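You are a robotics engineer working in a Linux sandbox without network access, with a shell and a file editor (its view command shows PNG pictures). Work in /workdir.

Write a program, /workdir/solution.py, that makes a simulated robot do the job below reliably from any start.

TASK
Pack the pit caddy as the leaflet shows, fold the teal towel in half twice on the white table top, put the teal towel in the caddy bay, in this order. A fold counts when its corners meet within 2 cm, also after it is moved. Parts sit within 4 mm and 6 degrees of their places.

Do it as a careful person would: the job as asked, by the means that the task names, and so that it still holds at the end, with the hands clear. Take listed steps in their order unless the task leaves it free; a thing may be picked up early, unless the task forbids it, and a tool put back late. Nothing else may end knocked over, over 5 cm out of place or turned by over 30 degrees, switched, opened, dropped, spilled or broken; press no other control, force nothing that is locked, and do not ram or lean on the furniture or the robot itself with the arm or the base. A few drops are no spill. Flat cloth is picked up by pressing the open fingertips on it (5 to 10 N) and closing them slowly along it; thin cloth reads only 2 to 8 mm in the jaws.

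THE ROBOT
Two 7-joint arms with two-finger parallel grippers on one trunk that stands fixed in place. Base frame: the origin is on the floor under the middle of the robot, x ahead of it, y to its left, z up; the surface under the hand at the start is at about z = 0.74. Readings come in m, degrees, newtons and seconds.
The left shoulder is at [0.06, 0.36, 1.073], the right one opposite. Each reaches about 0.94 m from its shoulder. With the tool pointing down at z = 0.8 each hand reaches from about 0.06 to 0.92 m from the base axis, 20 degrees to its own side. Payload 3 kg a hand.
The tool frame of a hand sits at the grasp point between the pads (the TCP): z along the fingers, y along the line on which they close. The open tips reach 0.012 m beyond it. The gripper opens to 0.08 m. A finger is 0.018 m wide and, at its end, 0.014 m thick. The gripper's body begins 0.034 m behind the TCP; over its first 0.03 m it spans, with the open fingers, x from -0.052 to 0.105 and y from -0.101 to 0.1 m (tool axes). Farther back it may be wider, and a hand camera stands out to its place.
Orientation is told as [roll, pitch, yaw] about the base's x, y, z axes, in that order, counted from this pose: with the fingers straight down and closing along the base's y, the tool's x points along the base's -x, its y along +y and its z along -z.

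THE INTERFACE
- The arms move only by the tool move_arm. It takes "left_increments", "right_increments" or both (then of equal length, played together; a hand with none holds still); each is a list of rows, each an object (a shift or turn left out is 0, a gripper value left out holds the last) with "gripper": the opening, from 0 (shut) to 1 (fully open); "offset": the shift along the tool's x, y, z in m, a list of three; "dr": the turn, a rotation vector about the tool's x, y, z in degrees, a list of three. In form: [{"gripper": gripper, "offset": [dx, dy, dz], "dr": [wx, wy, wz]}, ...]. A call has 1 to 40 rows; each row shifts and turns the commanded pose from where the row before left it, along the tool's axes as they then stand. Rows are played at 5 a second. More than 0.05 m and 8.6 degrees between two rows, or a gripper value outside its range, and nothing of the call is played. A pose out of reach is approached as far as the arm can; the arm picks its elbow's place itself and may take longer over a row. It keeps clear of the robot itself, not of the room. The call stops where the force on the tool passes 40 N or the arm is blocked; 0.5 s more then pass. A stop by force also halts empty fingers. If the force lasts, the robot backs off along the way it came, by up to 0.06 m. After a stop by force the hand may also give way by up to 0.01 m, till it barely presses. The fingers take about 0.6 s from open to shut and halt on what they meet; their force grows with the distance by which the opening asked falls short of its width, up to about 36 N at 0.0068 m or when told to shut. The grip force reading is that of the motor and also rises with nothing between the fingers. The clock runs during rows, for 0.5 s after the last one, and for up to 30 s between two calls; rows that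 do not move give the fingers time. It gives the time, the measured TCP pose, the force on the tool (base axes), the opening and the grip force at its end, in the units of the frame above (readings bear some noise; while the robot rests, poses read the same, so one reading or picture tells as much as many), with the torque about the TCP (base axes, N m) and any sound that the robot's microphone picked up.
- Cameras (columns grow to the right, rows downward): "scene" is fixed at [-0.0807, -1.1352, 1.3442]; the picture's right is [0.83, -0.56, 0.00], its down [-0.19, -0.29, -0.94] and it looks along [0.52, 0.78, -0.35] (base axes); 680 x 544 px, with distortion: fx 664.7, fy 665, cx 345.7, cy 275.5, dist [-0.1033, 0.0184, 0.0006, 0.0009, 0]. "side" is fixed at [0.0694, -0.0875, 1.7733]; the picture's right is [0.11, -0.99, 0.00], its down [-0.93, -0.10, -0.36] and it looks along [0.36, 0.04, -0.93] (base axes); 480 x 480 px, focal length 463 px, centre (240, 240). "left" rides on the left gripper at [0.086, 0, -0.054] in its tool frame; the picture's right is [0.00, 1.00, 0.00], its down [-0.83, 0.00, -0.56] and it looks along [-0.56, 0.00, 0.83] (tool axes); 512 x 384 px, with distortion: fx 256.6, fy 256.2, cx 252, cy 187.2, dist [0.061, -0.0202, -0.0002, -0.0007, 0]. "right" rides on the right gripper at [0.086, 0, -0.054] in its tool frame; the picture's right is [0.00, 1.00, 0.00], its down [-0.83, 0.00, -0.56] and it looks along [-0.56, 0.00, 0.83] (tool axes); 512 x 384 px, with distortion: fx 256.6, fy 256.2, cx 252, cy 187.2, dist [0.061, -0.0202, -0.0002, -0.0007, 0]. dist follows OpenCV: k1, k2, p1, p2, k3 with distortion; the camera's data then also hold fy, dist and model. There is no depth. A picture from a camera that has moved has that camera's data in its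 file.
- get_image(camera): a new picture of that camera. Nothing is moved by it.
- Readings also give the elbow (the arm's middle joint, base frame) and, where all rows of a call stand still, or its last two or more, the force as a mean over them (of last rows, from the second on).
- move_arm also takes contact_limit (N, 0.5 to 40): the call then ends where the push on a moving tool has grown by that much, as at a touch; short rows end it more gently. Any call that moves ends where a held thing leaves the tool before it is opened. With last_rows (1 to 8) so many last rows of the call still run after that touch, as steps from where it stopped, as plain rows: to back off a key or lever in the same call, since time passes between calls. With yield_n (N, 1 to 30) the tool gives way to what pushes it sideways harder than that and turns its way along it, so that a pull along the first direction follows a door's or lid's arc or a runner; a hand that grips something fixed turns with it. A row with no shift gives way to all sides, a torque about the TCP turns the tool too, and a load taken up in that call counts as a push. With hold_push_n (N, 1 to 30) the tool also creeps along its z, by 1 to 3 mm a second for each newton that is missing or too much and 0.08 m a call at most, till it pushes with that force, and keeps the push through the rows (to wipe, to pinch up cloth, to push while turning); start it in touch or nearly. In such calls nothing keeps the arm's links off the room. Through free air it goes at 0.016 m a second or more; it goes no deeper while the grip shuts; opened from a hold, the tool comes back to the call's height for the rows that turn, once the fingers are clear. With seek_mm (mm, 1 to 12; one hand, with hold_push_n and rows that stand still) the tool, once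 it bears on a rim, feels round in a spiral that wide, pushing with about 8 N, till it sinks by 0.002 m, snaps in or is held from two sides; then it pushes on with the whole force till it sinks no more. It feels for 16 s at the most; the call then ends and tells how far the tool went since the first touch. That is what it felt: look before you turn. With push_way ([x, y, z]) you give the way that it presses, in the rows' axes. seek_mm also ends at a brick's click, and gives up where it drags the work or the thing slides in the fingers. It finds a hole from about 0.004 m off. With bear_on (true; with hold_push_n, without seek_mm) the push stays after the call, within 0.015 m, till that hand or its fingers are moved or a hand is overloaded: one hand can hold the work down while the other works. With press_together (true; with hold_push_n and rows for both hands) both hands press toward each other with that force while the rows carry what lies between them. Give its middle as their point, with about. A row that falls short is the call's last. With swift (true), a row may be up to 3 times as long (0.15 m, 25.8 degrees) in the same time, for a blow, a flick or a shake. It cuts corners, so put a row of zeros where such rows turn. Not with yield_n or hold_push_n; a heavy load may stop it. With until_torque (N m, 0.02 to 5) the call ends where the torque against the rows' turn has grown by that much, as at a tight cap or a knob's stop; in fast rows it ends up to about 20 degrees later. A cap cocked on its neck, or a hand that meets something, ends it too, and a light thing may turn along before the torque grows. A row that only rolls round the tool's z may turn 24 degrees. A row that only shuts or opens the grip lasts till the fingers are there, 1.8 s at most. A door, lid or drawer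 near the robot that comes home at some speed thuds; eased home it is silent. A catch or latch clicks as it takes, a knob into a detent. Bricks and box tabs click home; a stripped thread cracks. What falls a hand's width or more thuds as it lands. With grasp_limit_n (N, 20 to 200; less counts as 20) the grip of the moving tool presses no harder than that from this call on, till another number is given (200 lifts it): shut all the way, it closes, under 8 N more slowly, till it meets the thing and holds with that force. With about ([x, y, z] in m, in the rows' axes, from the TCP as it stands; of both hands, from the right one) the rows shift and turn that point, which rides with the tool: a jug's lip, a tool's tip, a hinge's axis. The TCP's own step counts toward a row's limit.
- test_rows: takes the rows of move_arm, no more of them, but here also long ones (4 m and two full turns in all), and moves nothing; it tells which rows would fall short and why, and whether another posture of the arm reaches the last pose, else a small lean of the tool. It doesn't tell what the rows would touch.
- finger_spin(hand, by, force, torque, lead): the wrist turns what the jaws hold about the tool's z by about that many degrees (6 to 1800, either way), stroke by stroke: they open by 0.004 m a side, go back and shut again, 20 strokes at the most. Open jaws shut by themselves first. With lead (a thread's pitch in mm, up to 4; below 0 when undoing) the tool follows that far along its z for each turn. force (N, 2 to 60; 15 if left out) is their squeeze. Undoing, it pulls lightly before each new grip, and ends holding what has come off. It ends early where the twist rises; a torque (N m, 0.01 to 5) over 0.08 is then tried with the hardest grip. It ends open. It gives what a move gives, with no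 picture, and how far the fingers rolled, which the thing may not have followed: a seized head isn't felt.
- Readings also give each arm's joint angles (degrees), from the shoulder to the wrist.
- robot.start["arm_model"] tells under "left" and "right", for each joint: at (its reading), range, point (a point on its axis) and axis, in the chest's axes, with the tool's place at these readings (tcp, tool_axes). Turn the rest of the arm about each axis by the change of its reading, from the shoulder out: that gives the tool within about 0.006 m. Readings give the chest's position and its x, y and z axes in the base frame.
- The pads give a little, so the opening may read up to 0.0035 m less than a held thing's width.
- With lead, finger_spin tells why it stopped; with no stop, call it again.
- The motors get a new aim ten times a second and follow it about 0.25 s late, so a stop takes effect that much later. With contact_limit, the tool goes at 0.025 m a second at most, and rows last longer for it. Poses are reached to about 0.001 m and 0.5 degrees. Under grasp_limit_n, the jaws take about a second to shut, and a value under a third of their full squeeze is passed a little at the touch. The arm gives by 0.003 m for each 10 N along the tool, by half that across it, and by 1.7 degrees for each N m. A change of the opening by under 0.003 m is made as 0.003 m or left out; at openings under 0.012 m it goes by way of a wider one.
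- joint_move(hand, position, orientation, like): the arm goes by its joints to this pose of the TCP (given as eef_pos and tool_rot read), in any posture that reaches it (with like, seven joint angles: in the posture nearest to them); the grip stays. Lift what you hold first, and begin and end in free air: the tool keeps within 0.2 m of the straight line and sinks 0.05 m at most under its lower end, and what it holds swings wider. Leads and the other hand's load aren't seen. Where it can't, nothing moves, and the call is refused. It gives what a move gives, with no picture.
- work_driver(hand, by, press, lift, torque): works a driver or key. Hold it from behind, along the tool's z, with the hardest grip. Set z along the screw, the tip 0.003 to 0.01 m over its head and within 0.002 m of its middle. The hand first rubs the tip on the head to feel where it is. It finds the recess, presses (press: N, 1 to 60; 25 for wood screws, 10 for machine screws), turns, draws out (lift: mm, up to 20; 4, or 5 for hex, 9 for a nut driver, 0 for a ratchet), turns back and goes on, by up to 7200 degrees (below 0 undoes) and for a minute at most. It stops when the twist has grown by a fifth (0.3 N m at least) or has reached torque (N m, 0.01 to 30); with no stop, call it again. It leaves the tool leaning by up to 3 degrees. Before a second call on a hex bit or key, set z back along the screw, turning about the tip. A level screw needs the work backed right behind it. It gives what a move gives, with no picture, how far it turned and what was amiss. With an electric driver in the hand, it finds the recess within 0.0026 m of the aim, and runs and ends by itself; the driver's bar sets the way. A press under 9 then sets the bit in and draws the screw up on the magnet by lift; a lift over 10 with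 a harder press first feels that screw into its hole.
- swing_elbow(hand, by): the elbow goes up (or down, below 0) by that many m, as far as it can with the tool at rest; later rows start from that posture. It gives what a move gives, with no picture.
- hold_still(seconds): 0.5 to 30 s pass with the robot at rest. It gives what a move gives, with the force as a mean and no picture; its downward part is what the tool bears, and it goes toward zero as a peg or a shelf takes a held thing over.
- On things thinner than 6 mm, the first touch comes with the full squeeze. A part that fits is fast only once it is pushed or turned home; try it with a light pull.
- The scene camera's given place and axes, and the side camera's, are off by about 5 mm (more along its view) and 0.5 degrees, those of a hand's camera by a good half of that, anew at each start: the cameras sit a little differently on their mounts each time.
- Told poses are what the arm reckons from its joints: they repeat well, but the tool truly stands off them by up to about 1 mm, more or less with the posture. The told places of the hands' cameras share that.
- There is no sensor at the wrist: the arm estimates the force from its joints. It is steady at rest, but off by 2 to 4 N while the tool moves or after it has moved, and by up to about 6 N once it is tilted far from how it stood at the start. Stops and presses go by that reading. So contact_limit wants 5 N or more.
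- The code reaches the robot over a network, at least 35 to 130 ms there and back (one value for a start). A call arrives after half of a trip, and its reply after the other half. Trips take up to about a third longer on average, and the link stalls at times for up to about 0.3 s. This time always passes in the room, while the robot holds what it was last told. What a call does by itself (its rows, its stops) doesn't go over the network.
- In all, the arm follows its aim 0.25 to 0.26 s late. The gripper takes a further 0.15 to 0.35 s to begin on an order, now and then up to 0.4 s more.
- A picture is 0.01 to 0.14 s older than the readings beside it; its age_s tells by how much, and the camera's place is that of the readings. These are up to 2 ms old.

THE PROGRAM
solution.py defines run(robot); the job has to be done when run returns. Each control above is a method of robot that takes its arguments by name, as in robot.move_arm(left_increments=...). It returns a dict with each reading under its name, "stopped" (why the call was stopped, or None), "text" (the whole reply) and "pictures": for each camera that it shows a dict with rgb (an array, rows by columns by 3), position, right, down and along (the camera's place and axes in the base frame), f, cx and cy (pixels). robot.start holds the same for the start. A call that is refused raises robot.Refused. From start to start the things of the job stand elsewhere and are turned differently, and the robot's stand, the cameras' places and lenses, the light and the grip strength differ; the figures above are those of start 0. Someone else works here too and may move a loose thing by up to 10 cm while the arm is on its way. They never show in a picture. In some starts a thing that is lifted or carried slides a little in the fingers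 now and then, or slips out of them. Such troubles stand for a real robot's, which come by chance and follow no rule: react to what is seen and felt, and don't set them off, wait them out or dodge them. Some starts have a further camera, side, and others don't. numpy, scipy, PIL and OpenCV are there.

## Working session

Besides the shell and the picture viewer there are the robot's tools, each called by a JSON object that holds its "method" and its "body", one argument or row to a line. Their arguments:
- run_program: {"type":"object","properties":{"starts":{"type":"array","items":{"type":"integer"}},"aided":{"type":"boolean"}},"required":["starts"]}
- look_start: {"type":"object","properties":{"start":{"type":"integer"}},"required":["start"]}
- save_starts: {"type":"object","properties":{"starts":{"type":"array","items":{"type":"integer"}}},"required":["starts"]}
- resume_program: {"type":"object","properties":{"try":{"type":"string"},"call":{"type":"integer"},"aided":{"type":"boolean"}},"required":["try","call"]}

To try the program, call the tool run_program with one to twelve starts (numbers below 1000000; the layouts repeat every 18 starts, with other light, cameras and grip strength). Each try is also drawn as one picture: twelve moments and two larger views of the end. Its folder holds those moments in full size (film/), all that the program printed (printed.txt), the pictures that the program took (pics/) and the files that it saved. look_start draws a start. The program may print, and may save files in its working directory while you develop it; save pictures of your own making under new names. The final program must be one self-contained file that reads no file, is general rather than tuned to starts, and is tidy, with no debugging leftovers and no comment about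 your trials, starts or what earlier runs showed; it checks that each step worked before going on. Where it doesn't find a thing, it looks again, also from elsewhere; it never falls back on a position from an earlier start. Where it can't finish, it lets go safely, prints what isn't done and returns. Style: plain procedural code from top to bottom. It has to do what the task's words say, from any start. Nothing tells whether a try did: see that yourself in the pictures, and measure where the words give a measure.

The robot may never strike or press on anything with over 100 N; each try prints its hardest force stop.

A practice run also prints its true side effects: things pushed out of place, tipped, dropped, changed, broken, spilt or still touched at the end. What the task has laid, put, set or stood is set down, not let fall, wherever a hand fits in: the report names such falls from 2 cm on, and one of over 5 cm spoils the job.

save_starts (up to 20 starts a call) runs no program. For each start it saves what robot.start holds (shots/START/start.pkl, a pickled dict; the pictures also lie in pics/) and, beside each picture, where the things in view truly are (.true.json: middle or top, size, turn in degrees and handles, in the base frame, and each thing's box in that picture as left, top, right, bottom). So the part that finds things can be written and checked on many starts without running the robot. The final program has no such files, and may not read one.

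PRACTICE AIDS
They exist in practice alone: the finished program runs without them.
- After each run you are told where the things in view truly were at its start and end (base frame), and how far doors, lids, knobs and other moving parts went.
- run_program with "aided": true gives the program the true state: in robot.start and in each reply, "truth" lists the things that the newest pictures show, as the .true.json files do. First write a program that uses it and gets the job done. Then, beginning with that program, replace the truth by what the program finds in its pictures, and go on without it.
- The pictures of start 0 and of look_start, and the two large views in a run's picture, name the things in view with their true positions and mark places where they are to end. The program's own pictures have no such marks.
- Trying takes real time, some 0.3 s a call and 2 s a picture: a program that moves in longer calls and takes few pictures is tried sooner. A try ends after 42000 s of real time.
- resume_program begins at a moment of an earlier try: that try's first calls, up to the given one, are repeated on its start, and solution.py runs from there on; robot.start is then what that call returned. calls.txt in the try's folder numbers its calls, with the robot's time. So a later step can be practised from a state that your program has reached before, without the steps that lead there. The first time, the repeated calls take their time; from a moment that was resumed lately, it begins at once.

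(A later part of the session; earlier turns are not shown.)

```bash
cd /workdir && cat src/h_towel_see.py src/i_towel.py
```

```text
# ---------------------------------------------------------------- seeing the towel

TOWEL_LONG, TOWEL_SHORT = 0.389, 0.275
OUTLINE_GAP = 0.002


def plan_view(views, name, low, high, gap, height=0.002):
    """A layer as seen from above on a level: one map for each view, NaN where it doesn't show."""
    xs, ys = np.arange(low[0], high[0], gap), np.arange(low[1], high[1], gap)
    cells = lattice(xs, ys, [state["table"] + height])
    return np.array([sample(layer(view, name), project(view, cells)).reshape(len(xs), len(ys)) for view in views])


def towel_outline(views, low, high, gap=0.001, height=0.002):
    """The outline of the teal patch that the views agree on, counterclockwise; or None."""
    teal = np.nan_to_num(np.fmin.reduce(plan_view(views, "teal", low, high, gap, height)))
    teal = cv2.morphologyEx(cv2.GaussianBlur(teal, (0, 0), 0.8), cv2.MORPH_CLOSE, np.ones((5, 5), np.uint8))
    patches, _ = cv2.findContours(np.uint8(teal > 0.45), cv2.RETR_EXTERNAL, cv2.CHAIN_APPROX_NONE)
    patch = max(patches, key=cv2.contourArea, default=None)
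    if patch is None or cv2.contourArea(patch) * gap ** 2 < 0.001:
        return None
    line = ndimage.gaussian_filter1d(patch[:, 0, ::-1] * gap + np.asarray(low)[:2], 1.5, axis=0, mode="wrap")
    line = line[::int(np.sign(area_of(line)))]
    along = np.r_[0, np.cumsum(length(np.diff(line, axis=0)))]
    return np.c_[tuple(np.interp(np.arange(0, along[-1], OUTLINE_GAP), along, line[:, k]) for k in (0, 1))]


def area_of(outline):
    return np.sum(outline[:, 0] * np.roll(outline[:, 1], -1) - outline[:, 1] * np.roll(outline[:, 0], -1)) / 2


def left_of(way):
    return np.asarray(way)[..., ::-1] * [-1, 1]


def straight_run(points):
    """The line along which these points set out: a point on it, its way, and how far they keep to it."""
    for count in range(8, min(len(points), 30), 2):
        middle = points[2:count].mean(axis=0)
        way = unit((points[2:count] - middle).T @ np.arange(count - 2))
        if count > 8 and np.abs((points[2:count] - middle) @ left_of(way)).max() > 0.0015:
            break
        run = middle, way, count * OUTLINE_GAP
    return run


def flatness(views, tip, inward):
    """How evenly the cloth is shaded behind a corner, from 0 (in folds) to 1 (flat)."""
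    reach, aside = lattice(span(0.012, 0.065, 0.003), span(-25, 25, 5)).T
    points = np.c_[tip + reach[:, None] * direction(heading(inward) + aside), 0 * reach + state["table"] + 0.002]
    shades = [np.log(sample(cv2.GaussianBlur(layer(view, "bright"), (0, 0), 1), project(view, points)) + 0.001)
              for view in views]
    return ramp(np.mean([shade.std() for shade in shades if np.isfinite(shade).all()] or 1), 0.12, 0.06)


def corners_of(outline, views):
    """The outline's pointed places, those first that look most like a corner of the towel."""
    sharp, pointed = (wrap(heading(np.roll(outline, -reach, axis=0) - outline)
                           - heading(outline - np.roll(outline, reach, axis=0))) for reach in (8, 20))
    corners = []
    for index in np.flatnonzero((sharp > 25) & (sharp == ndimage.maximum_filter1d(sharp, 21, mode="wrap"))):
        onward = np.roll(outline, -index, axis=0)
        (a, way_a, run_a), (b, way_b, run_b) = straight_run(onward), straight_run(np.roll(onward[::-1], 1, axis=0))
        angle = (heading(way_b) - heading(way_a)) % 360
        tip = a + way_a * np.linalg.lstsq(np.c_[way_a, -way_b], b - a, rcond=None)[0][0]
        inward = direction(heading(way_a) + angle / 2)
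        square = (np.exp(-((angle - 92) / 18) ** 2) * ramp(length(outline - tip).min(), 0.008, 0.004)
                  * (0.4 + 0.3 * ramp(run_a, 0.016, 0.05) + 0.3 * ramp(run_b, 0.016, 0.05)))
        if square < 0.25:
            tip, inward = onward[0], left_of(unit(onward[12] - onward[-12]))
        flat = flatness(views, tip, inward)
        corners.append({"tip": tip, "inward": inward, "square": square, "flat": flat > 0.4, "index": index,
                        "score": max(square * (0.5 + 0.5 * flat), 0.1 + 0.4 * ramp(pointed[index], 30, 120))})
    return sorted(corners, key=lambda corner: -corner["score"])


def edge_between(outline, first, second):
    """How straight the outline runs from one corner to the other, from 0 to 1."""
    stretch = np.roll(outline, -first["index"], axis=0)[:(second["index"] - first["index"]) % len(outline)]
    off = (stretch - first["tip"]) @ left_of(unit(second["tip"] - first["tip"]))
    return ramp(np.abs(off).max(), 0.035, 0.012)


def rectangle_of(outline):
    """The four corners of the outline's straight sides, counterclockwise from a long side; and its worst stray."""
    corners = cv2.boxPoints(cv2.minAreaRect(np.float32(outline))).astype(float)
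    corners = corners[::int(np.sign(area_of(corners)))]
    if length(corners[1] - corners[0]) < length(corners[2] - corners[1]):
        corners = np.roll(corners, 1, axis=0)
    for _ in range(3):
        normals = left_of(unit(np.roll(corners, -1, axis=0) - corners))
        off = dot(outline[:, None] - corners, normals)
        side = off.argmin(axis=1)
        lines = [cv2.fitLine(np.float32(outline[side == k] * 1000), cv2.DIST_HUBER, 0, 0.01, 0.01).ravel()
                 for k in range(4) if np.sum(side == k) > 5]
        if len(lines) < 4:
            break
        corners = np.array([a[2:] + a[:2] * np.linalg.lstsq(np.c_[a[:2], -b[:2]], b[2:] - a[2:], rcond=None)[0][0]
                            for a, b in zip(np.roll(lines, 1, axis=0), lines)], float) / 1000
    missing = length(outline[:, None] - corners).min(axis=0).max()
    return corners, max(np.abs(off.min(axis=1)).max(), missing * 0.7)


def clean_edge(outline, way):
    """The two corners of a long side of the towel that lies flat to beyond the middle, counterclockwise; or None.

    A hem that was held may be tucked under a little, so only the side that trailed along this way counts,
    unless the towel shows its full width.
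    """
    corners = rectangle_of(outline)[0]
    for first, second in (corners[:2], corners[2:]):
        ahead = unit(second - first)
        along, depth = (outline - first) @ ahead, (outline - first) @ left_of(ahead)
        flanks = [along[(depth > 0.02) & (depth < TOWEL_SHORT / 2 + 0.025) & (side * (along - TOWEL_LONG / 2) > 0)]
                  for side in (-1, 1)]
        if min(map(len, flanks)) < 50 or max(map(np.ptp, flanks)) > 0.02:
            continue
        start, end = map(np.median, flanks)
        base = depth[(depth < 0.1) & (along > start + 0.025) & (along < end - 0.025)]
        trailed = way is not None and left_of(ahead) @ way > 0.7
        if (abs(end - start - TOWEL_LONG) < 0.018 and len(base) and np.abs(base).max() < 0.011
                and -(0.068 if trailed else 0.008) < np.median(depth[depth > 0.19].tolist() or 0) - TOWEL_SHORT < 0.02):
            return first + start * ahead, first + end * ahead
    return None


def loop_of(outline, way, along, across):
    """The middle and the outward way of the folded side that led along this way; None unless the fold is neat.

    Neat is a rectangle of about this size along that side and across it. If the corners of the
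    layers don't meet, one layer stands out and the rectangle is too large.
    """
    corners, stray = rectangle_of(outline)
    sides = np.roll(corners, -1, axis=0) - corners
    lead = (-left_of(unit(sides)) @ way).argmax()
    excess = length(np.roll(sides, -lead, axis=0)) - [along, across] * 2
    if stray > 0.011 or excess.max() > 0.010 or excess.min() < -0.016:
        return None
    outward = unit(-left_of(sides[lead] - sides[lead - 2]))
    return corners.mean(axis=0) + outward * ((corners[lead] + sides[lead] / 2 - corners.mean(axis=0)) @ outward), outward


def edge_near(view, spot, outward):
    """The towel's edge where it is expected at this spot, as seen from near; None if it isn't there."""
    steps = np.arange(-0.025, 0.0251, 0.0005)
    spots = spot + steps[:, None, None] * outward + span(-0.015, 0.015, 0.003)[:, None] * left_of(outward)
    points = np.dstack([spots, np.full(spots.shape[:2], state["table"] + 0.003)])
    teal = np.nan_to_num(sample(layer(view, "teal"), project(view, points))) > 0.45
    if teal[:20].mean() < 0.7 or teal[-20:].mean() > 0.3:
        return None
    return spot + outward * np.median(steps[-1 - teal[::-1].argmax(axis=0)])


def work_area():
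    """The low and high corner of the part of the table where the towel is looked for."""
    x, y = state["walls"] - ROOM
    return np.array([x - 0.30, y - 0.95]), np.array([x + 0.48, y + 0.2])


def middle_of(outline):
    return (outline.min(axis=0) + outline.max(axis=0)) / 2


def chart_table(robot):
    """Notes where the towel and the other heap of cloth lie, and how much room each spot of the table has round it."""
    (x, y), (low, high) = state["walls"] - ROOM, work_area()
    views = [look_from(robot, hand, np.array([x + ahead, y + aside, state["table"] + 0.36, 0, pitch, 0]))
             for hand, ahead, aside, pitch in (("right", 0.0, -0.88, 20), ("right", 0.1, -0.5, 5), ("left", 0.0, -0.3, 20))]
    outline = towel_outline(views, low, high)
    if outline is None:
        raise Unfinished("the towel was not found")
    state["towel"] = middle_of(outline)
    cells = lattice(np.arange(low[0], high[0], 0.01), np.arange(low[1], high[1], 0.01), [state["table"]])
    state["heaps"] = {"shirt": heap_cloud(views, "yellow", cells[cells[:, 1] < y - 0.25], 0.14)}
    bare = np.maximum(*[np.nan_to_num(plan_view(views, name, low, high, 0.01)).max(axis=0) for name in ("white", "teal")])
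    bare = ndimage.binary_closing(bare > 0.4, iterations=2)
    to_things = cKDTree(obstacles()[:, :2]).query(cells[:, :2])[0].reshape(bare.shape)
    state["room"] = np.minimum(ndimage.distance_transform_edt(bare) * 0.02, to_things)


def room_at(spots):
    return np.nan_to_num(sample(state["room"].T, (spots[..., :2] - work_area()[0]) / 0.01))


def stand_back(robot):
    """Takes the hands up and away from each other, and raises the elbows."""
    aims = state["aim"]
    apart = min(aims["left"][1] - aims["right"][1] - 0.34, 0)
    ways = {hand: [np.r_[aims[hand][0], aims[hand][1] + share * apart * (hand == "right"),
                         max(aims[hand][2], state["table"] + height), aims[hand][3:]]
                   for share, height in ((0.3, 0.16), (1, SAFE_HEIGHT))] for hand in HANDS}
    if move(robot, ways):
        for hand in HANDS[::-1] * 2:
            go(robot, hand, ways[hand][1], step=0.02)
    for hand in HANDS:
        note(robot.swing_elbow(hand=hand, by=0.2))


def see_towel(robot):
    """Looks at the towel from two sides; returns its outline and its likely corners."""
    for _ in range(3):
        stand_back(robot)
        x, y = np.clip(state["towel"], [0.45, -0.4], [0.6, 0.15])
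        if move(robot, abreast({hand: np.array([x - 0.09 * side, y + 0.145 * side, state["table"] + 0.36, 0, -3, -90 * side])
                                for hand, side in SIDE.items()}), opening=0.08):
            park(robot)
        views = [look(robot, hand) for hand in HANDS]
        outline, expected = towel_outline(views, *work_area()), state["towel"]
        if outline is None:
            chart_table(robot)
            continue
        state["towel"] = middle_of(outline)
        if abs(state["towel"][1] - expected[1]) + np.ptp(outline[:, 1]) / 2 < 0.25:
            break
    if outline is None:
        raise Unfinished("the towel was not found")
    return outline, corners_of(outline, views)


# ---------------------------------------------------------------- handling the towel

NIP_OPENING, NIP_PUSH, FINGERTIP = 0.05, 6, np.array([0.018, 0.014, 0.012])
NIP_PITCHES = (-15, 12)


def fingertips_down(spot, yaw, pitch):
    """The poses at which the lowest line of the fingertips lies on the table, midway over the spot."""
    spot, yaw, pitch = np.asarray(spot, float), np.asarray(yaw, float), np.asarray(pitch, float)
    edge, (cos, sin) = np.sign(pitch) * FINGERTIP[0] / 2, np.moveaxis(direction(pitch), -1, 0)
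    place = spot - direction(yaw) * (edge * cos - FINGERTIP[2] * sin)[..., None]
    height = state["table"] + FINGERTIP[2] * cos + edge * sin
    return np.stack(np.broadcast_arrays(place[..., 0], place[..., 1], height, 0.0, pitch, yaw), -1)


def abreast(goals, starts=None):
    """Ways to the goals on which two hands swing round each other, so that neither crosses the other's place."""
    ways = {hand: segment((starts or state["aim"])[hand], goal, 5) for hand, goal in goals.items()}
    if len(goals) == 2:
        middles, gaps = (ways["left"] + ways["right"])[:, :2] / 2, (ways["left"] - ways["right"])[[0, -1], :2]
        halves = direction(90 + segment(*wrap(heading(gaps) - 90), 5)) * segment(*length(gaps), 5)[:, None] / 2
        for hand in goals:
            ways[hand][:, :2] = middles + SIDE[hand] * halves
    return {hand: way[1:] for hand, way in ways.items()}


def corner_nips(hand, corner, facing):
    """Poses for pinching a corner, with the hand facing about that way.

    On a flat corner one fingertip stands near the tip and the other one farther in. Where the cloth
    lies in folds, they close across the tip, so that they catch nothing else.
    """
    if corner["flat"]:
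        closings = heading(corner["inward"]) + np.array([-44, 0, 44]) * (1 if corner["square"] > 0.25 else 0.6)
        spots = corner["tip"] + 0.017 * corner["inward"] + direction(closings) * (NIP_OPENING + FINGERTIP[1]) / 2
    else:
        closings = heading(corner["inward"]) + np.array([65, 90, 115])
        spots = np.tile(corner["tip"] + 0.026 * corner["inward"], (3, 1))
    yaws = wrist_yaw(hand, spots, facing + wrap(closings - 90 - facing, 180))[0]
    return np.vstack([fingertips_down(spots, yaws, pitch) for pitch in NIP_PITCHES])


def free_hands(poses, cloud, opening=NIP_OPENING, margin=0.012):
    return all(clearance(raised(pose, 0.003), opening, cloud) > margin for pose in poses)


def nip(robot, hand, pose, slide=0.0):
    """Presses the open fingertips on the cloth, pinches it up and takes them off the table.

    With a slide of 1 the finger on the tool's -y side stays put and the other one goes the whole way.
    """
    go(robot, hand, raised(pose, 0.03), step=0.03)
    trust_readings(hand)
    if go(robot, hand, raised(pose, 0.005), contact_limit=8) == "out of reach":
        return False
    for _ in range(4):
        count = int(np.ceil(state["width"][hand] / 0.005 - 0.1))
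        openings = np.linspace(state["width"][hand], 0, count + 1)[1:]
        rows = [{"gripper": float(opening / 0.08), "offset": [0, -slide * state["width"][hand] / count / 2, 0]}
                for opening in openings]
        reply = robot.move_arm(**{hand + "_increments": [{}] * 3 + rows + [{}]}, hold_push_n=NIP_PUSH - slide,
                               push_way=(-UP @ tool_axes(pose)).tolist(), grasp_limit_n=200)
        note(reply, exact=[hand])
        if not reply["stopped"]:
            break
    go(robot, hand, raised(state["aim"][hand], 0.006), opening=0)
    return has_cloth(hand)


def has_cloth(hand, layers=2):
    """Whether at least so many layers of cloth lie between the fingers."""
    return {2: 0.0013, 4: 0.0032}[layers] < state["width"][hand] < 0.03


def leave_cloth(robot, hands, opening=0.06):
    if hands:
        note(robot.move_arm(**{hand + "_increments": [{"gripper": opening / 0.08}] for hand in hands}))
        move(robot, {hand: [raised(state["aim"][hand], 0.06)] for hand in hands}, step=0.02)


def take_cloth(robot, poses):
    """Pinches the cloth with each hand at its pose; lets go again unless all of them get hold of it."""
    for hand, pose in poses.items():
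        for _ in range(3):
            if nip(robot, hand, pose):
                break
            leave_cloth(robot, [hand], NIP_OPENING)
        else:
            leave_cloth(robot, list(poses))
            return False
    return True


def pair_merit(outline, first, second):
    """How much it promises to lift the towel by these two corners.

    The ends of a long side are best, above all of the side that trailed when the towel was last laid.
    """
    gap = second["tip"] - first["tip"]
    aimed = max(corner["square"] * ramp(abs(abs(wrap(heading(way) - heading(corner["inward"]))) - 45), 28, 12)
                for corner, way in ((first, gap), (second, -gap)))
    joined = 0.6 * aimed + 0.4 * max(edge_between(outline, first, second), edge_between(outline, second, first))
    merit = np.interp(length(gap), [0.1, 0.4], [0.15, 0.5])
    merit += joined * np.interp(length(gap), [0.12, 0.24, 0.29, 0.33, 0.4, 0.42], [0, 0.35, 0.35, 0.8, 0.8, 0])
    if state["way"] is not None and unit(first["inward"] + second["inward"]) @ state["way"] > 0.7 and joined > 0.6:
        merit *= 1.5 if length(gap) > TOWEL_SHORT + 0.03 else 0.5
    return merit


def plan_lift(robot, outline, corners):
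    """Chooses two corners to lift the towel by, or else one; returns each hand's corner and pose.

    A little chance is mixed in, so that a choice that leads nowhere isn't made over and over.
    """
    plans, cloud = [], obstacles()
    corners = [(corner, corner["score"] * state["dice"].uniform(0.75, 1.25)) for corner in corners[:7]]
    for (left, left_score), (right, right_score) in permutations(corners, 2):
        gap = left["tip"] - right["tip"]
        if length(gap) > 0.12 and abs(heading(gap) - 90) < 62:
            facings, picks = {"left": heading(-gap), "right": heading(gap)}, dict(zip(HANDS, (left, right)))
            poses = {hand: corner_nips(hand, picks[hand], facings[hand])[order]
                     for hand, order in zip(HANDS, lattice(range(6), range(6)).T)}
            loads = effort({hand: np.stack([poses[hand], raised(poses[hand], 0.12)], 1) for hand in HANDS}, apart=0.11)
            square = sum(direction(2 * (poses[hand][:, 5] - facings[hand]))[:, 0] for hand in HANDS)
            merits = left_score * right_score * pair_merit(outline, left, right) * (0.8 + 0.1 * square)
            plans += [(merits[k], loads[k], picks, {hand: poses[hand][k] for hand in HANDS}) for k in range(len(loads))]
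    for hand, (corner, score), facing in product(HANDS, corners, (-90, 90)):
        plans += [(0.07 * score, effort({hand: np.array([pose, raised(pose, 0.12)])}), {hand: corner}, {hand: pose})
                  for pose in corner_nips(hand, corner, facing)]
    tests = Counter()
    for _, load, picks, poses in sorted(plans, key=lambda plan: -plan[0] * (1 - 0.35 * plan[1])):
        if load < 1 and tests[len(poses)] < 10 and free_hands(poses.values(), cloud):
            tests[len(poses)] += 1
            if len(poses) == 1:
                hop(robot, {OTHER[hand]: rest_pose(OTHER[hand]) for hand in poses})
            if can_approach(robot, poses):
                return picks, poses
    return {}, {}


def approach(poses, height=0.26):
    """The ways on which the hands, from high over the table, come to hover over these poses."""
    ways = abreast({hand: at_height(pose, height) for hand, pose in poses.items()})
    return {hand: np.array([*ways[hand], raised(pose, 0.12)]) for hand, pose in poses.items()}


def can_approach(robot, poses):
    ways = approach(poses)
    return effort(ways) < 1.05 and in_reach(robot, {hand: [*ways[hand], raised(poses[hand], 0.003)] for hand in poses})


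# Hanging cloth is laid along a course: how far the hands have travelled, and how high the fingertips are.
# A frame tells where: the place at which the hands' middle ends, the heading square to the line between
# the hands, and the lead, which is 1 if they travel along that heading and -1 if against it.

def travel(frames):
    return direction(frames[..., 2]) * frames[..., 3:]


def free_frames(headings, leads, course, width):
    """The frames in which cloth of this width lands on the bare table, with a cost for lack of room."""
    x, y = state["walls"] - ROOM
    frames = lattice(span(x - 0.14, x + 0.31, 0.025), span(y - 0.66, y - 0.16, 0.025), headings, leads)
    rim = lattice(np.linspace(-course[-1, 0], 0.04, 5), np.linspace(-width / 2, width / 2, 5))
    ahead = travel(frames)[:, None]
    room = room_at(frames[:, None, :2] + ahead * rim[:, :1] + left_of(ahead) * rim[:, 1:]).min(axis=1)
    return frames[room > 0.01], 4 * np.maximum(0.08 - room[room > 0.01], 0)


def lay_ways(frames, pitches, spacing, course):
    ahead, ways = travel(frames)[:, None], {}
    for hand, pitch in pitches.items():
        spots = (frames[:, None, :2] + ahead * (course[:, :1] - course[-1, 0])
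                 + left_of(direction(frames[:, 2:3])) * SIDE[hand] * spacing / 2)
        yaw = wrist_yaw(hand, frames, frames[:, 2] - 90 * SIDE[hand])[0]
        ways[hand] = fingertips_down(spots, yaw[:, None], pitch) + course[:, 1:] * np.eye(6)[2]
        ways[hand][..., :2] = spots
    return ways


def rate_lays(frames, costs, pitches, spacing, course, apart=0.09):
    """The frames that the arms can manage, each with its cost and the hands' ways."""
    if not len(frames):
        return []
    ways = lay_ways(frames, pitches, spacing, course)
    idle = {hand: np.broadcast_to(state["aim"][hand], (len(frames), len(course), 6)) for hand in HANDS}
    loads = effort({**idle, **ways}, apart)
    return [(costs[k] + max(loads[k], 0.3) - 0.002 * sum(pitches.values()), frames[k],
             {hand: ways[hand][k] for hand in ways}) for k in np.flatnonzero(loads < 1.1)]


def lay_down(robot, lays, hands):
    """Lays the hanging cloth in the best of the rated ways that is free and in reach; False if there is none."""
    cloud, tried = obstacles(), []
    for _, frame, ways in sorted(lays, key=lambda lay: lay[0])[:1500]:
        if len(tried) > 14 or any(length((frame - other) * [1, 1, 0.003, 1]) < 0.04 for other in tried):
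            continue
        if all(free_hands(way[:0:-1], cloud) for way in ways.values()):
            tried.append(frame)
            lead_in = abreast({hand: way[0] for hand, way in ways.items()})
            if (effort(lead_in) < max(effort(ways), 0.95) + 0.2
                    and in_reach(robot, {hand: [*lead_in[hand], *ways[hand][1:]] for hand in hands})):
                state.update(way=travel(frame), towel=frame[:2].copy())
                return not (move(robot, lead_in, step=0.02)
                            or move(robot, {hand: way[1:] for hand, way in ways.items()}, step=0.014))
    return False


def give_up(robot):
    """Lowers whatever cloth the hands hold to the table and leaves it there."""
    hands = [hand for hand in HANDS if has_cloth(hand)]
    for height in np.arange(0.03, SAFE_HEIGHT, 0.03) if hands else ():
        lowered = {hand: [at_height(state["aim"][hand], height)] for hand in hands}
        if all(free_hands(way, obstacles()) for way in lowered.values()):
            move(robot, lowered, step=0.02)
            state["towel"] = np.mean([state["aim"][hand][:2] for hand in hands], axis=0)
            break
    leave_cloth(robot, hands)
    state.update(folds=0, way=None)


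def lift(robot, hands, height):
    """Lifts the cloth gently; False if a hand has lost it."""
    move(robot, {hand: [at_height(state["aim"][hand], height)] for hand in hands}, step=0.018)
    return all(has_cloth(hand) for hand in hands)


def pull_taut(robot, widest):
    """Moves the hands apart till the cloth between them is straight; returns their distance."""
    def apart(by, **options):
        way = np.r_[unit((state["aim"]["left"] - state["aim"]["right"])[:2]), 0, 0, 0, 0]
        move(robot, {hand: [state["aim"][hand] + way * SIDE[hand] * by / 2] for hand in HANDS}, **options)

    def spacing():
        return length((state["pose"]["left"] - state["pose"]["right"])[:2])

    apart(widest - spacing(), step=0.005, contact_limit=5)
    apart(-0.008)
    return spacing()


def hang_out(robot, hands):
    """Holds the towel up over the middle of the free table and shakes it out; returns the hands' distance."""
    half = max(length((state["aim"]["left"] - state["aim"]["right"])[:2]) - 0.01, 0.17) / 2 if len(hands) == 2 else 0.05
    y, z = state["walls"][1] - ROOM[1] - 0.42, state["table"] + (0.4 if len(hands) == 2 else 0.48)
    poses = {hand: np.array([0.48, y + SIDE[hand] * half, z, 0, -15, -90 * SIDE[hand]]) for hand in hands}
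    if not move(robot, abreast(poses), step=0.03):
        move(robot, {hand: [pose + [0.06, 0, 0.09, 0, 0, 0], pose] * 4 for hand, pose in poses.items()}, step=0.14, swift=True)
    return pull_taut(robot, 0.46) if len(hands) == 2 else 0.0


def spread_once(robot, outline, corners):
    """Lifts the towel by two corners, or else by one, shakes it and lays it out again."""
    picks, poses = plan_lift(robot, outline, corners)
    if not poses or move(robot, approach(poses), opening=NIP_OPENING) or not take_cloth(robot, poses):
        return
    hands, state["folds"] = list(poses), 0
    hem = -sum(SIDE[hand] * picks[hand]["inward"] @ direction(poses[hand][5] + 90) for hand in hands if picks[hand]["flat"])
    spacing = hang_out(robot, hands) if lift(robot, hands, 0.2) else 0.0
    hang = np.interp(spacing, [0, 0.1, 0.26, 0.33], [0.45, 0.35, TOWEL_LONG - 0.054, TOWEL_SHORT - 0.054])
    for share in (1.0, 0.85, 0.6) if all(map(has_cloth, hands)) else ():
        course = np.array([[0, hang + 0.015], [0, hang - 0.004], [0.3 * hang * share, 0.83 * hang],
                           [(hang + 0.04) * share, 0.035]])
        headings = np.arange(-48, 49, 12) if spacing else np.arange(-180, 180, 15)
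        frames, costs = free_frames(headings, [np.sign(hem)] if abs(hem) > 0.5 else [-1, 1], course, max(spacing + 0.05, 0.2))
        costs += 0.003 * np.abs(wrap(frames[:, 2] - (0 if spacing > TOWEL_SHORT else 90), 180))
        lays = [lay for pitches in lattice(*[NIP_PITCHES] * len(hands))
                for lay in rate_lays(frames, costs, dict(zip(hands, pitches)), spacing, course)]
        if lay_down(robot, lays, hands):
            state["towel"] -= state["way"] * hang / 2
            return leave_cloth(robot, hands)
    give_up(robot)
```

```bash
cd /workdir && cat src/j_fold.py; cat w/dev.py w/e3.py
```

```text
# ---------------------------------------------------------------- folding the towel
# Each fold is made by lifting the towel along its fold line, so that the halves hang side by side,
# and sweeping it down on the table with the fold leading.

STRIP, PACKET = (TOWEL_LONG + 0.003, TOWEL_SHORT / 2), (TOWEL_SHORT / 2 + 0.002, TOWEL_LONG / 2 + 0.007)
SWEEP_SLIP = 0.004  # The half that lands on top gains this much in the sweep.
RIDGE_LIFT, RIDGE_REACH, RIDGE_TIPS, RIDGE_SLOPE = 0.085, 0.108, 0.05, 17
GATE = np.array([BAY[0], -CADDY_HALF[1] - 0.065])
SCOOP_OPENING, SCOOP_ROLL = 0.03, 7


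def sweep_course(hang, end):
    return np.array([[0, hang + 0.025], [0.8 * hang, 0.72 * hang], [1.45 * hang, end + 0.01], [1.45 * hang + 0.02, end]])


def ridge_ways(first, loop, outward):
    """The poses for the second fold: one hand pinches the loop and lifts it, the other takes the ridge that rises."""
    second, out = OTHER[first], np.concatenate([outward, np.zeros(outward.shape[:-1] + (4,))], -1)
    pinch = fingertips_down(loop + 0.004 * outward, wrist_yaw(first, loop, heading(-outward))[0], -15)
    take = raised(fingertips_down(loop - RIDGE_REACH * outward,
                                  wrist_yaw(second, loop, heading(outward))[0], -33), RIDGE_TIPS)
    lifted = pinch + [0, 0, RIDGE_LIFT, 0, -5, 0]
    return {first: np.stack([pinch, lifted, lifted], -2),
            second: np.stack([raised(take, 0.06) - 0.07 * out, raised(take, 0.04) - 0.04 * out, take], -2)}


def ridge_effort(first, loop, outward):
    crossed = np.maximum(-SIDE[first] * outward[..., 1] - 0.35, 0)
    return effort(ridge_ways(first, loop, outward)) + 10 * crossed


def strip_lays(leads, pitches, spacing):
    """The ways of laying the first fold, rated also by how well the second one can follow."""
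    course = sweep_course(TOWEL_SHORT / 2 - 0.02, 0.012)
    frames, costs = free_frames(np.arange(-60, 61, 10), leads, course, TOWEL_LONG + 0.02)
    if len(frames):
        later = np.min([ridge_effort(hand, frames[:, :2] + 0.015 * travel(frames), travel(frames)) for hand in HANDS], 0)
        behind = frames[:, None, :2] + np.array([[-0.28], [-0.2], [0.12]]) * travel(frames)[:, None]
        crowded = cKDTree(obstacles()).query(np.insert(behind, 2, state["table"] + 0.1, axis=2))[0].min(axis=1) < 0.05
        costs += 2 * np.maximum(later, 0.6) + 2 * (later > 1) + crowded
    return rate_lays(frames, costs, pitches, spacing, course)


def fold_along(robot, first, second):
    """Folds the spread towel along its length, given the corners of its flat side; False if the arms can't."""
    inward, cloud = left_of(unit(second - first)), obstacles()
    ends = dict(zip(HANDS, sorted((first, second), key=lambda end: -end[1])))
    across = unit(ends["left"] - ends["right"])
    onward = np.sign(-left_of(across) @ inward)

    def pose_at(hand, edge, pitch):
        spot = edge - SIDE[hand] * across * 0.012
        return fingertips_down(spot, wrist_yaw(hand, spot, heading(across) - 90 - 90 * SIDE[hand])[0], pitch)

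    def poses_for(pitches, depth):
        return {hand: pose_at(hand, ends[hand] + depth * inward, pitches[hand]) for hand in HANDS}

    options = [dict(zip(HANDS, pitches)) for pitches in lattice(NIP_PITCHES, NIP_PITCHES)]
    for pitches in sorted(options, key=lambda pitches: max(effort(approach(poses_for(pitches, STRIP[1]))), 0.6)):
        lays = strip_lays([-1, 1], pitches, TOWEL_LONG - 0.04)
        poses = poses_for(pitches, STRIP[1])
        if lays and free_hands(poses.values(), cloud) and can_approach(robot, poses):
            break
    else:
        return False
    lead = min(lays, key=lambda lay: lay[0] + 0.4 * (lay[1][3] != onward))[1][3]
    depth = TOWEL_SHORT / 2 - SWEEP_SLIP * lead * onward
    if move(robot, approach(poses_for(pitches, depth)), opening=NIP_OPENING):
        return True
    for hand in HANDS:
        view, outward = look(robot, hand), SIDE[hand] * across
        edge, base = edge_near(view, ends[hand] + depth * inward, outward), edge_near(view, ends[hand] - 0.03 * outward, -inward)
        if edge is None or base is None:
            return True
        poses[hand] = pose_at(hand, edge + 0.7 * inward * ((base - ends[hand]) @ inward), pitches[hand])
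    if not take_cloth(robot, poses):
        return True
    if lift(robot, HANDS, 0.185):
        spacing = pull_taut(robot, TOWEL_LONG)
        if all(map(has_cloth, HANDS)) and lay_down(robot, strip_lays([lead], pitches, spacing), HANDS):
            leave_cloth(robot, HANDS)
            state.update(folds=1, towel=state["towel"] - 0.05 * state["way"])
            return True
    give_up(robot)
    return True


def packet_lays(pitches, spacing):
    """The ways of laying the second fold so that it points at the end of the caddy's bay."""
    course = sweep_course(TOWEL_LONG / 2 - 0.022, 0.014)
    before, aside, askew, lead = lattice(span(0.07, 0.19, 0.02), span(-0.04, 0.1, 0.02), np.arange(-30, 31, 10), [-1, 1]).T
    way = direction(state["caddy"][2] + 90 + askew)
    ends = in_caddy(GATE)[:2] - way * before[:, None] - left_of(way) * aside[:, None]
    frames = np.c_[ends, heading(way * lead[:, None]), lead]
    rim = lattice(np.linspace(-course[-1, 0], 0, 4), [-0.08, 0.08])
    room = room_at(ends[:, None] + way[:, None] * rim[:, :1] + left_of(way)[:, None] * rim[:, 1:]).min(axis=1)
    swing = np.abs(frames[:, 2] + 90 - heading(state["aim"]["left"] - state["aim"]["right"]) % 360)
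    costs = 0.006 * np.abs(askew) + 0.5 * np.abs(aside) / before + 0.001 * np.abs(wrap(swing)) + 3 * np.abs(before - 0.12)
    fit = (room > 0.01) & (np.abs(frames[:, 2]) < 115) & (np.abs(aside) < 0.6 * before)
    return rate_lays(frames[fit], costs[fit], pitches, spacing, course, apart=0.04)


def take_ridge(robot, first, loop, outward):
    """Gets hold of the strip's fold line with both hands and brings it level; False if a hand misses."""
    second, ways = OTHER[first], ridge_ways(first, loop, outward)
    if not nip(robot, first, ways[first][0]) or not has_cloth(first, 4) or go(robot, first, ways[first][1], step=0.01):
        return False
    for lower in (0.0, 0.012):
        if go(robot, second, *raised(ways[second][1:], -lower), step=0.025, opening=0.08):
            return False
        note(robot.move_arm(**{second + "_increments": [{"gripper": part} for part in (0.7, 0.45, 0.2, 0.0)]}))
        if has_cloth(second, 4):
            pivot, pose = state["aim"][first], state["aim"][second]
            tilt = Rotation.from_rotvec(np.r_[left_of(outward), 0] * RIDGE_SLOPE, degrees=True).as_matrix()
            level = pose_from(pivot[:3] + tilt @ (pose[:3] - pivot[:3]), tilt @ tool_axes(pose))
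            level[5] = pose[5]
            return not move(robot, {first: [raised(pivot, 0.135)], second: [raised(level, 0.135)]}, step=0.015)
        set_jaws(robot, second, 0.08)
    return False


def fold_across(robot, loop, outward):
    """Folds the strip in half, given the middle of its folded side; False if the arms can't."""
    cloud = obstacles()
    for first in sorted(HANDS, key=lambda hand: ridge_effort(hand, loop, outward)):
        ways = ridge_ways(first, loop, outward)
        lead_in = approach({hand: raised(way[0], 0 if hand == first else -0.1) for hand, way in ways.items()}, 0.17)
        if (ridge_effort(first, loop, outward) < 1.15 and effort(lead_in) < 1.15
                and all(free_hands([*lead_in[hand], *ways[hand]], cloud, 0.08) for hand in HANDS)
                and in_reach(robot, {hand: [*lead_in[hand], *raised(ways[hand], 0.003)] for hand in HANDS})):
            break
    else:
        return False
    if move(robot, lead_in, opening=NIP_OPENING):
        return True
    seen = edge_near(look(robot, first), loop, outward)
    if seen is None:
        return True
    if take_ridge(robot, first, seen, outward) and all(has_cloth(hand, 4) for hand in HANDS):
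        aims = state["aim"]
        lays = packet_lays({hand: aims[hand][4] for hand in HANDS}, length((aims["left"] - aims["right"])[:2]))
        if lay_down(robot, lays, HANDS):
            leave_cloth(robot, HANDS)
            state.update(folds=2, towel=state["towel"] - 0.08 * state["way"])
            return True
    give_up(robot)
    return True


def fold_towel(robot):
    """Spreads the towel till it lies flat and folds it twice, starting anew whenever a fold isn't neat."""
    while state["rounds"] < 30:
        state["rounds"] += 1
        outline, corners = see_towel(robot)
        strip = loop_of(outline, state["way"], *STRIP) if state["folds"] == 1 else None
        edge = clean_edge(outline, None if state["folds"] else state["way"])
        if not (strip and fold_across(robot, *strip)) and not (edge and fold_along(robot, *edge)):
            spread_once(robot, outline, corners)
        if state["folds"] == 2:
            return
    raise Unfinished("the towel could not be folded neatly")


# ---------------------------------------------------------------- putting the towel away

def see_packet(robot, spot):
    """Looks straight down at the folded towel and the caddy; returns the towel's outline, or None."""
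    stand_back(robot)
    for ahead in (0.055, 0.11):
        place = np.r_[max(spot[0] + ahead, 0.42), (2 * spot[1] + state["caddy"][1]) / 3, state["table"] + SAFE_HEIGHT]
        view = look_from(robot, "left", np.r_[place, 0, 25, 0])
        outline = towel_outline([view], *work_area(), height=0.004)
        if outline is not None and follow_caddy(view):
            break
    return outline


def draw_packet(robot, loop, outward, course):
    """Scoops up the packet's fold and draws it along a course of places in the caddy's frame and heights.

    Most of the packet stays on what it lies on, which keeps the layers together.
    """
    roll = np.radians(SCOOP_ROLL)
    spots = np.array([in_caddy(spot)[:2] for spot in course[:, :2]])
    yaws = segment(wrap(heading(outward) - 90), state["caddy"][2], len(course) + 1)[1:]

    def way_for(loop, pitch):
        scoop = fingertips_down(loop + outward * (0.0095 - SCOOP_OPENING / 2), wrap(heading(outward) - 90), pitch)
        scoop += [0, 0, roll * (SCOOP_OPENING / 2 + FINGERTIP[2]), -SCOOP_ROLL, 0, 0]
        scoop[2] += CADDY_FLOOR * (np.abs(caddy_spots(loop)) < CADDY_HALF).all()
        return np.vstack([scoop, fingertips_down(spots, yaws, pitch) + course[:, 2:] * np.eye(6)[2]])

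    cloud = obstacles()
    for pitch in sorted((-15, 12, 20), key=lambda pitch: max(effort({"left": way_for(loop, pitch)}), 0.5)):
        way = way_for(loop, pitch)
        if free_hands(way, cloud, SCOOP_OPENING, 0.002) and in_reach(robot, {"left": [raised(way[0], 0.12), *way]}):
            break
    else:
        return False
    if hop(robot, {"left": raised(way[0], 0.12)}, opening=SCOOP_OPENING):
        return False
    loop = edge_near(look(robot, "left"), loop, outward)
    if loop is None:
        return False
    way = way_for(loop, pitch)
    done = nip(robot, "left", way[0], slide=1.0) and has_cloth("left", 4)
    if done:
        done = not go(robot, "left", raised(state["aim"]["left"], 0.01), *way[1:], step=0.012) and has_cloth("left")
        state["way"] = direction(state["aim"]["left"][5] + 90)
    leave_cloth(robot, ["left"], 0.026)
    return done


def stow_towel(robot):
    """Draws the packet up to the bay's end, looks at it again and draws it in; False if it isn't neat."""
    spot, lined_up = state["aim"]["left"][:2] / 2 + state["aim"]["right"][:2] / 2 - 0.08 * state["way"], False
    for _ in range(7):
        outline = see_packet(robot, spot)
        packet = None if outline is None else loop_of(outline, state["way"], *PACKET)
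        if packet is None:
            return False
        if (np.abs(caddy_spots(outline) - BAY) < BAY_HALF + 0.002).all():
            return True
        spot, grip = outline.mean(axis=0), caddy_spots(packet[0] - 0.02 * packet[1])
        if lined_up:
            over = np.array([[-0.165, 0.07], [-0.14, 0.085], [-0.10, 0.085], [-0.04, 0.055], [0.02, 0.035], [0.086, 0.018]])
            course = np.c_[np.full(len(over), BAY[0]), over][over[:, 0] > min(grip[1] + 0.015, 0.08)]
        else:
            goal = np.r_[GATE[0], max(GATE[1] - 0.02, grip[1] + 0.05)]
            course = np.c_[grip + np.outer([0.25, 0.7, 1], goal - grip), [0.09, 0.05, 0.014]]
        if draw_packet(robot, *packet, course):
            spot, lined_up = state["aim"]["left"][:2] - 0.08 * state["way"], True
    raise Unfinished("the folded towel could not be put into the bay")


def pack_towel(robot):
    fold_towel(robot)
    while not stow_towel(robot):
        state["folds"] = 0
        fold_towel(robot)


# ---------------- DEV instrumentation (not part of the final program)
import pickle as _pk, time as _tm, traceback as _tb, sys as _sys
np.set_printoptions(suppress=True, precision=4, linewidth=250)
_D = {"n": 0, "depth": 0, "looks": 0}
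def _fmt(x):
    if isinstance(x, dict):
        if "foot" in x: return "<%s %s %s z%s y%.0f%s>" % (x["colour"], x["kind"], (x["foot"]*1000).round(1), np.degrees(x["axes"][:2,2]).round(1), heading(x["axes"][:,0]), " s%.2f" % x["score"] if "score" in x else "")
        if "raw" in x: return "view%s" % x.get("id", "")
        if "spot" in x: return "seat(%s %s %.3f)" % (x["colour"], x["kind"], x["rest"])
        return "{" + ",".join("%s:%s" % (k, _fmt(v)) for k, v in x.items()) + "}"
    if isinstance(x, np.ndarray): return str(x.round(4)) if x.size < 13 else "arr%s" % (x.shape,)
    if isinstance(x, (list, tuple)): return "[" + ", ".join(map(_fmt, x[:12])) + "]"
    if isinstance(x, (float, np.floating)): return "%.4g" % x
    if hasattr(x, "move_arm"): return ""
    return str(x)
def log(*a):
    with open("log.txt", "a") as f: f.write("%4d %6.1f %s%s\n" % (_D["n"], state.get("reply", {}).get("t", 0), " " * _D["depth"], " ".join(map(_fmt, a))))
def _wrap(name, args=True, pre=False, extra=None):
    f = globals().get(name)
    if f is None: return
    def g(*a, **k):
        if pre: log(">", name, *(a if args else ()))
        _D["depth"] += 1; t = _tm.process_time()
        try: r = f(*a, **k)
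        finally: _D["depth"] -= 1
        log(name, *(a if args and not pre else ()), "->", r, *(extra() if extra else ()), "cpu%.1f" % (_tm.process_time() - t) if _tm.process_time() - t > 1 else "")
        return r
    globals()[name] = g
_look = look
def look(robot, hand):
    v = _look(robot, hand); _D["looks"] += 1; v["id"] = "%d%s" % (_D["n"], hand[0])
    p = _D["pic"]
    with open("looks%s.pkl" % (_D["looks"] // 100 or ""), "ab") as f:
        _pk.dump(dict(n=_D["n"], hand=hand, by=_sys._getframe(1).f_code.co_name, pic={k: x for k, x in p.items() if k != "rgb"}, png=cv2.imencode(".png", p["rgb"])[1], pose=v["pose"], width=state["width"][hand], mount=state["mount"].get(hand), truth=_D.get("truth"),
                      state={k: x for k, x in state.items() if k not in ("views", "reply", "heaps")}), f)
    return v
class _Robot:
    def __init__(s, r): s.r = r; s.start = r.start; s.Refused = r.Refused
    def __getattr__(s, name):
        f = getattr(s.r, name)
        def g(**k):
            _D["n"] += 1
            try: r = f(**k)
            except s.Refused as e: log("REFUSED", name, str(e)[:200]); raise
            if "truth" in r: _D["truth"] = r["truth"]
            if name == "get_image": _D["pic"] = r["pictures"][k["camera"]]
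            elif name == "swing_elbow": log("SWING", k, r["left_elbow"], r["right_elbow"])
            elif name == "test_rows":
                if "fall short" in r["text"]: log("short:", r["text"][:130].replace("\n", " "))
            else:
                snd = [l for l in r["text"].splitlines() if "sound" in l.lower() or "heard" in l.lower()]
                extra = [l for l in r["text"].splitlines() if "out of reach" in l or (l.split(":")[0] not in r and not l.startswith(("chest", "left_", "right_", "t:")))]
                if extra and not r.get("stopped"): log("TEXT", " | ".join(extra)[:400])
                if r.get("stopped") or snd or "contact_limit" in k or "hold_push_n" in k:
                    log("STOP" if r.get("stopped") else "move", str(r.get("stopped")).replace("the force on the tool changed by as much as was asked","touch")[:330], snd, *[(h[0], np.array(r[h + "_eef_pos"]), np.array(r[h + "_force"]), r[h + "_gripper_width"], *((np.array(r[h + "_torque"]), np.array(r[h + "_tool_rot"])) if "hold_push_n" in k else ())) for h in HANDS if h + "_increments" in k])
            return r
        return g
for _n in ("find_caddy", "find_leaflet", "find_mount", "nothing_moved", "in_reach"): _wrap(_n, args=False)
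for _n in ("refit_caddy",): _wrap(_n)
for _n in ("check_grip", "set_jaws"): _wrap(_n)
_wrap("plan_transfer", args=False)
for _n in ("fill_seat", "pick_up", "insert", "shift", "set_down"): _wrap(_n, pre=True)
_wrap("survey", extra=lambda: (len(state["views"]), state["parts"]))
_pl = part_likeness
def part_likeness(views, part, *a, **k):
    r = _pl(views, part, *a, **k)
    if _sys._getframe(1).f_code.co_name in ("pick_up", "fill_seat") or (_sys._getframe(1).f_code.co_name == "nothing_moved" and r < 0.5): log("likeness", views, part, r)
    return r
_run = run
def run(robot):
    try: _run(_Robot(robot))
    except Exception: log(_tb.format_exc()); print(_tb.format_exc()[-600:])
    log("END", [s["filled"] for s in state["seats"]]); _pk.dump({k: x for k, x in state.items() if k not in ("views", "reply")}, open("state.pkl", "wb"))
    print("calls", _D["n"], "looks", _D["looks"], "filled", sum(s["filled"] for s in state["seats"]))
for _n in ("plan_lift", "clean_edge"): _wrap(_n, args=False)
_wrap("lay_down", args=False, extra=lambda: (state["way"], state["aim"]["left"].round(2), state["aim"]["right"].round(2)))
_wrap("nip", extra=lambda: (state["width"],))
for _n in ("pull_taut", "edge_near"): _wrap(_n)
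for _n in ("fold_along", "fold_across", "take_ridge", "draw_packet", "give_up"): _wrap(_n, pre=True)
_wrap("spread_once", args=False, pre=True)
_lo = loop_of
def loop_of(o, *a):
    r = _lo(o, *a); c, st = rectangle_of(o); log("RECT", (length(np.roll(c, -1, 0) - c) * 1000).round(), round(st * 1000, 1), "->", r); return r

_wrap("take_corner", args=False)
def plane_img(v, lo, hi, res=.001):
    P = np.stack(np.broadcast_arrays(np.arange(hi[0], lo[0], -res)[:, None], np.arange(hi[1], lo[1], -res)[None], .742), -1)
    uv = project(v, P).astype(np.float32)
    return np.uint8(255 * np.clip(cv2.remap(v["rgb"], uv[..., 0], uv[..., 1], cv2.INTER_CUBIC)[:, :, ::-1] * .7, 0, 1) ** .7).copy()
def save_img(tag, im):
    _D["snaps"] = _D.get("snaps", 0) + 1; cv2.imwrite("s%02d_%s.png" % (_D["snaps"], tag), im)
def truth_corners():
    t = [t for t in (_D.get("truth") or []) if "towel" in t["name"]]
    return np.array(t[0]["own_corners"]) if t else None
def draw_outline(views, o, tag="see"):
    mid = (o.min(0) + o.max(0)) / 2; lo, hi, res = mid - .26, mid + .26, .0012
    im = plane_img(min(views, key=lambda v: length(v["at"][:2] - mid)), lo, hi, res)
    px = lambda p: (int((hi[1] - p[1]) / res), int((hi[0] - p[0]) / res))
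    for p in o[::2]: cv2.circle(im, px(p), 0, (0, 255, 255), -1)
    for c in corners_of(o, views)[:7]:
        cv2.line(im, px(c["tip"]), px(c["tip"] + .03 * c["inward"]), (0, 0, 255), 1); cv2.putText(im, "%.2f%s" % (c["score"], "f" * int(c["flat"])), px(c["tip"] - .02 * c["inward"] + [0, .015]), 0, .45, (0, 0, 200), 1)
    tc = truth_corners()
    if tc is not None:
        for k, p in enumerate(tc): cv2.circle(im, px(p), 3, (255, 0, 255), 1); cv2.putText(im, str(k), px(p + [0, -.005, 0]), 0, .4, (255, 0, 255), 1)
        log("TRUE", tc.ravel(), np.array([length(tc[i] - tc[j]) for i, j in ((0, 1), (1, 2), (2, 3), (3, 0), (0, 2), (1, 3))]).round(3))
    cv2.putText(im, "n%d mid %.2f %.2f area %.4f" % (_D["n"], *mid, area_of(o)), (4, im.shape[0] - 6), 0, .45, (255, 0, 0), 1)
    save_img(tag, im)
_to = towel_outline
def towel_outline(views, *a, **k):
    o = _to(views, *a, **k)
    if o is not None and _sys._getframe(1).f_code.co_name in ("see_towel", "see_packet"): draw_outline(views, o)
    return o

_pl2 = plan_lift
def plan_lift(robot, o, cs):
    picks, poses = _pl2(robot, o, cs)
    name = "s%02d_see.png" % _D["snaps"]; im = cv2.imread(name); hi = middle_of(o) + .26
    px = lambda p: (int((hi[1] - p[1]) / .0012), int((hi[0] - p[0]) / .0012))
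    for p in poses.values():
        for s in (-1, 1): cv2.circle(im, px(p[:2] + s * .032 * direction(p[5] + 90)), 5, (255, 255, 255), 2)
    cv2.imwrite(name, im); return picks, poses

# ---- batch: fewer rounds
_ft = pack_towel
def pack_towel(robot):
    state["rounds"] = 18; log("PACKED")
    _ft(robot); log("DONE")
```

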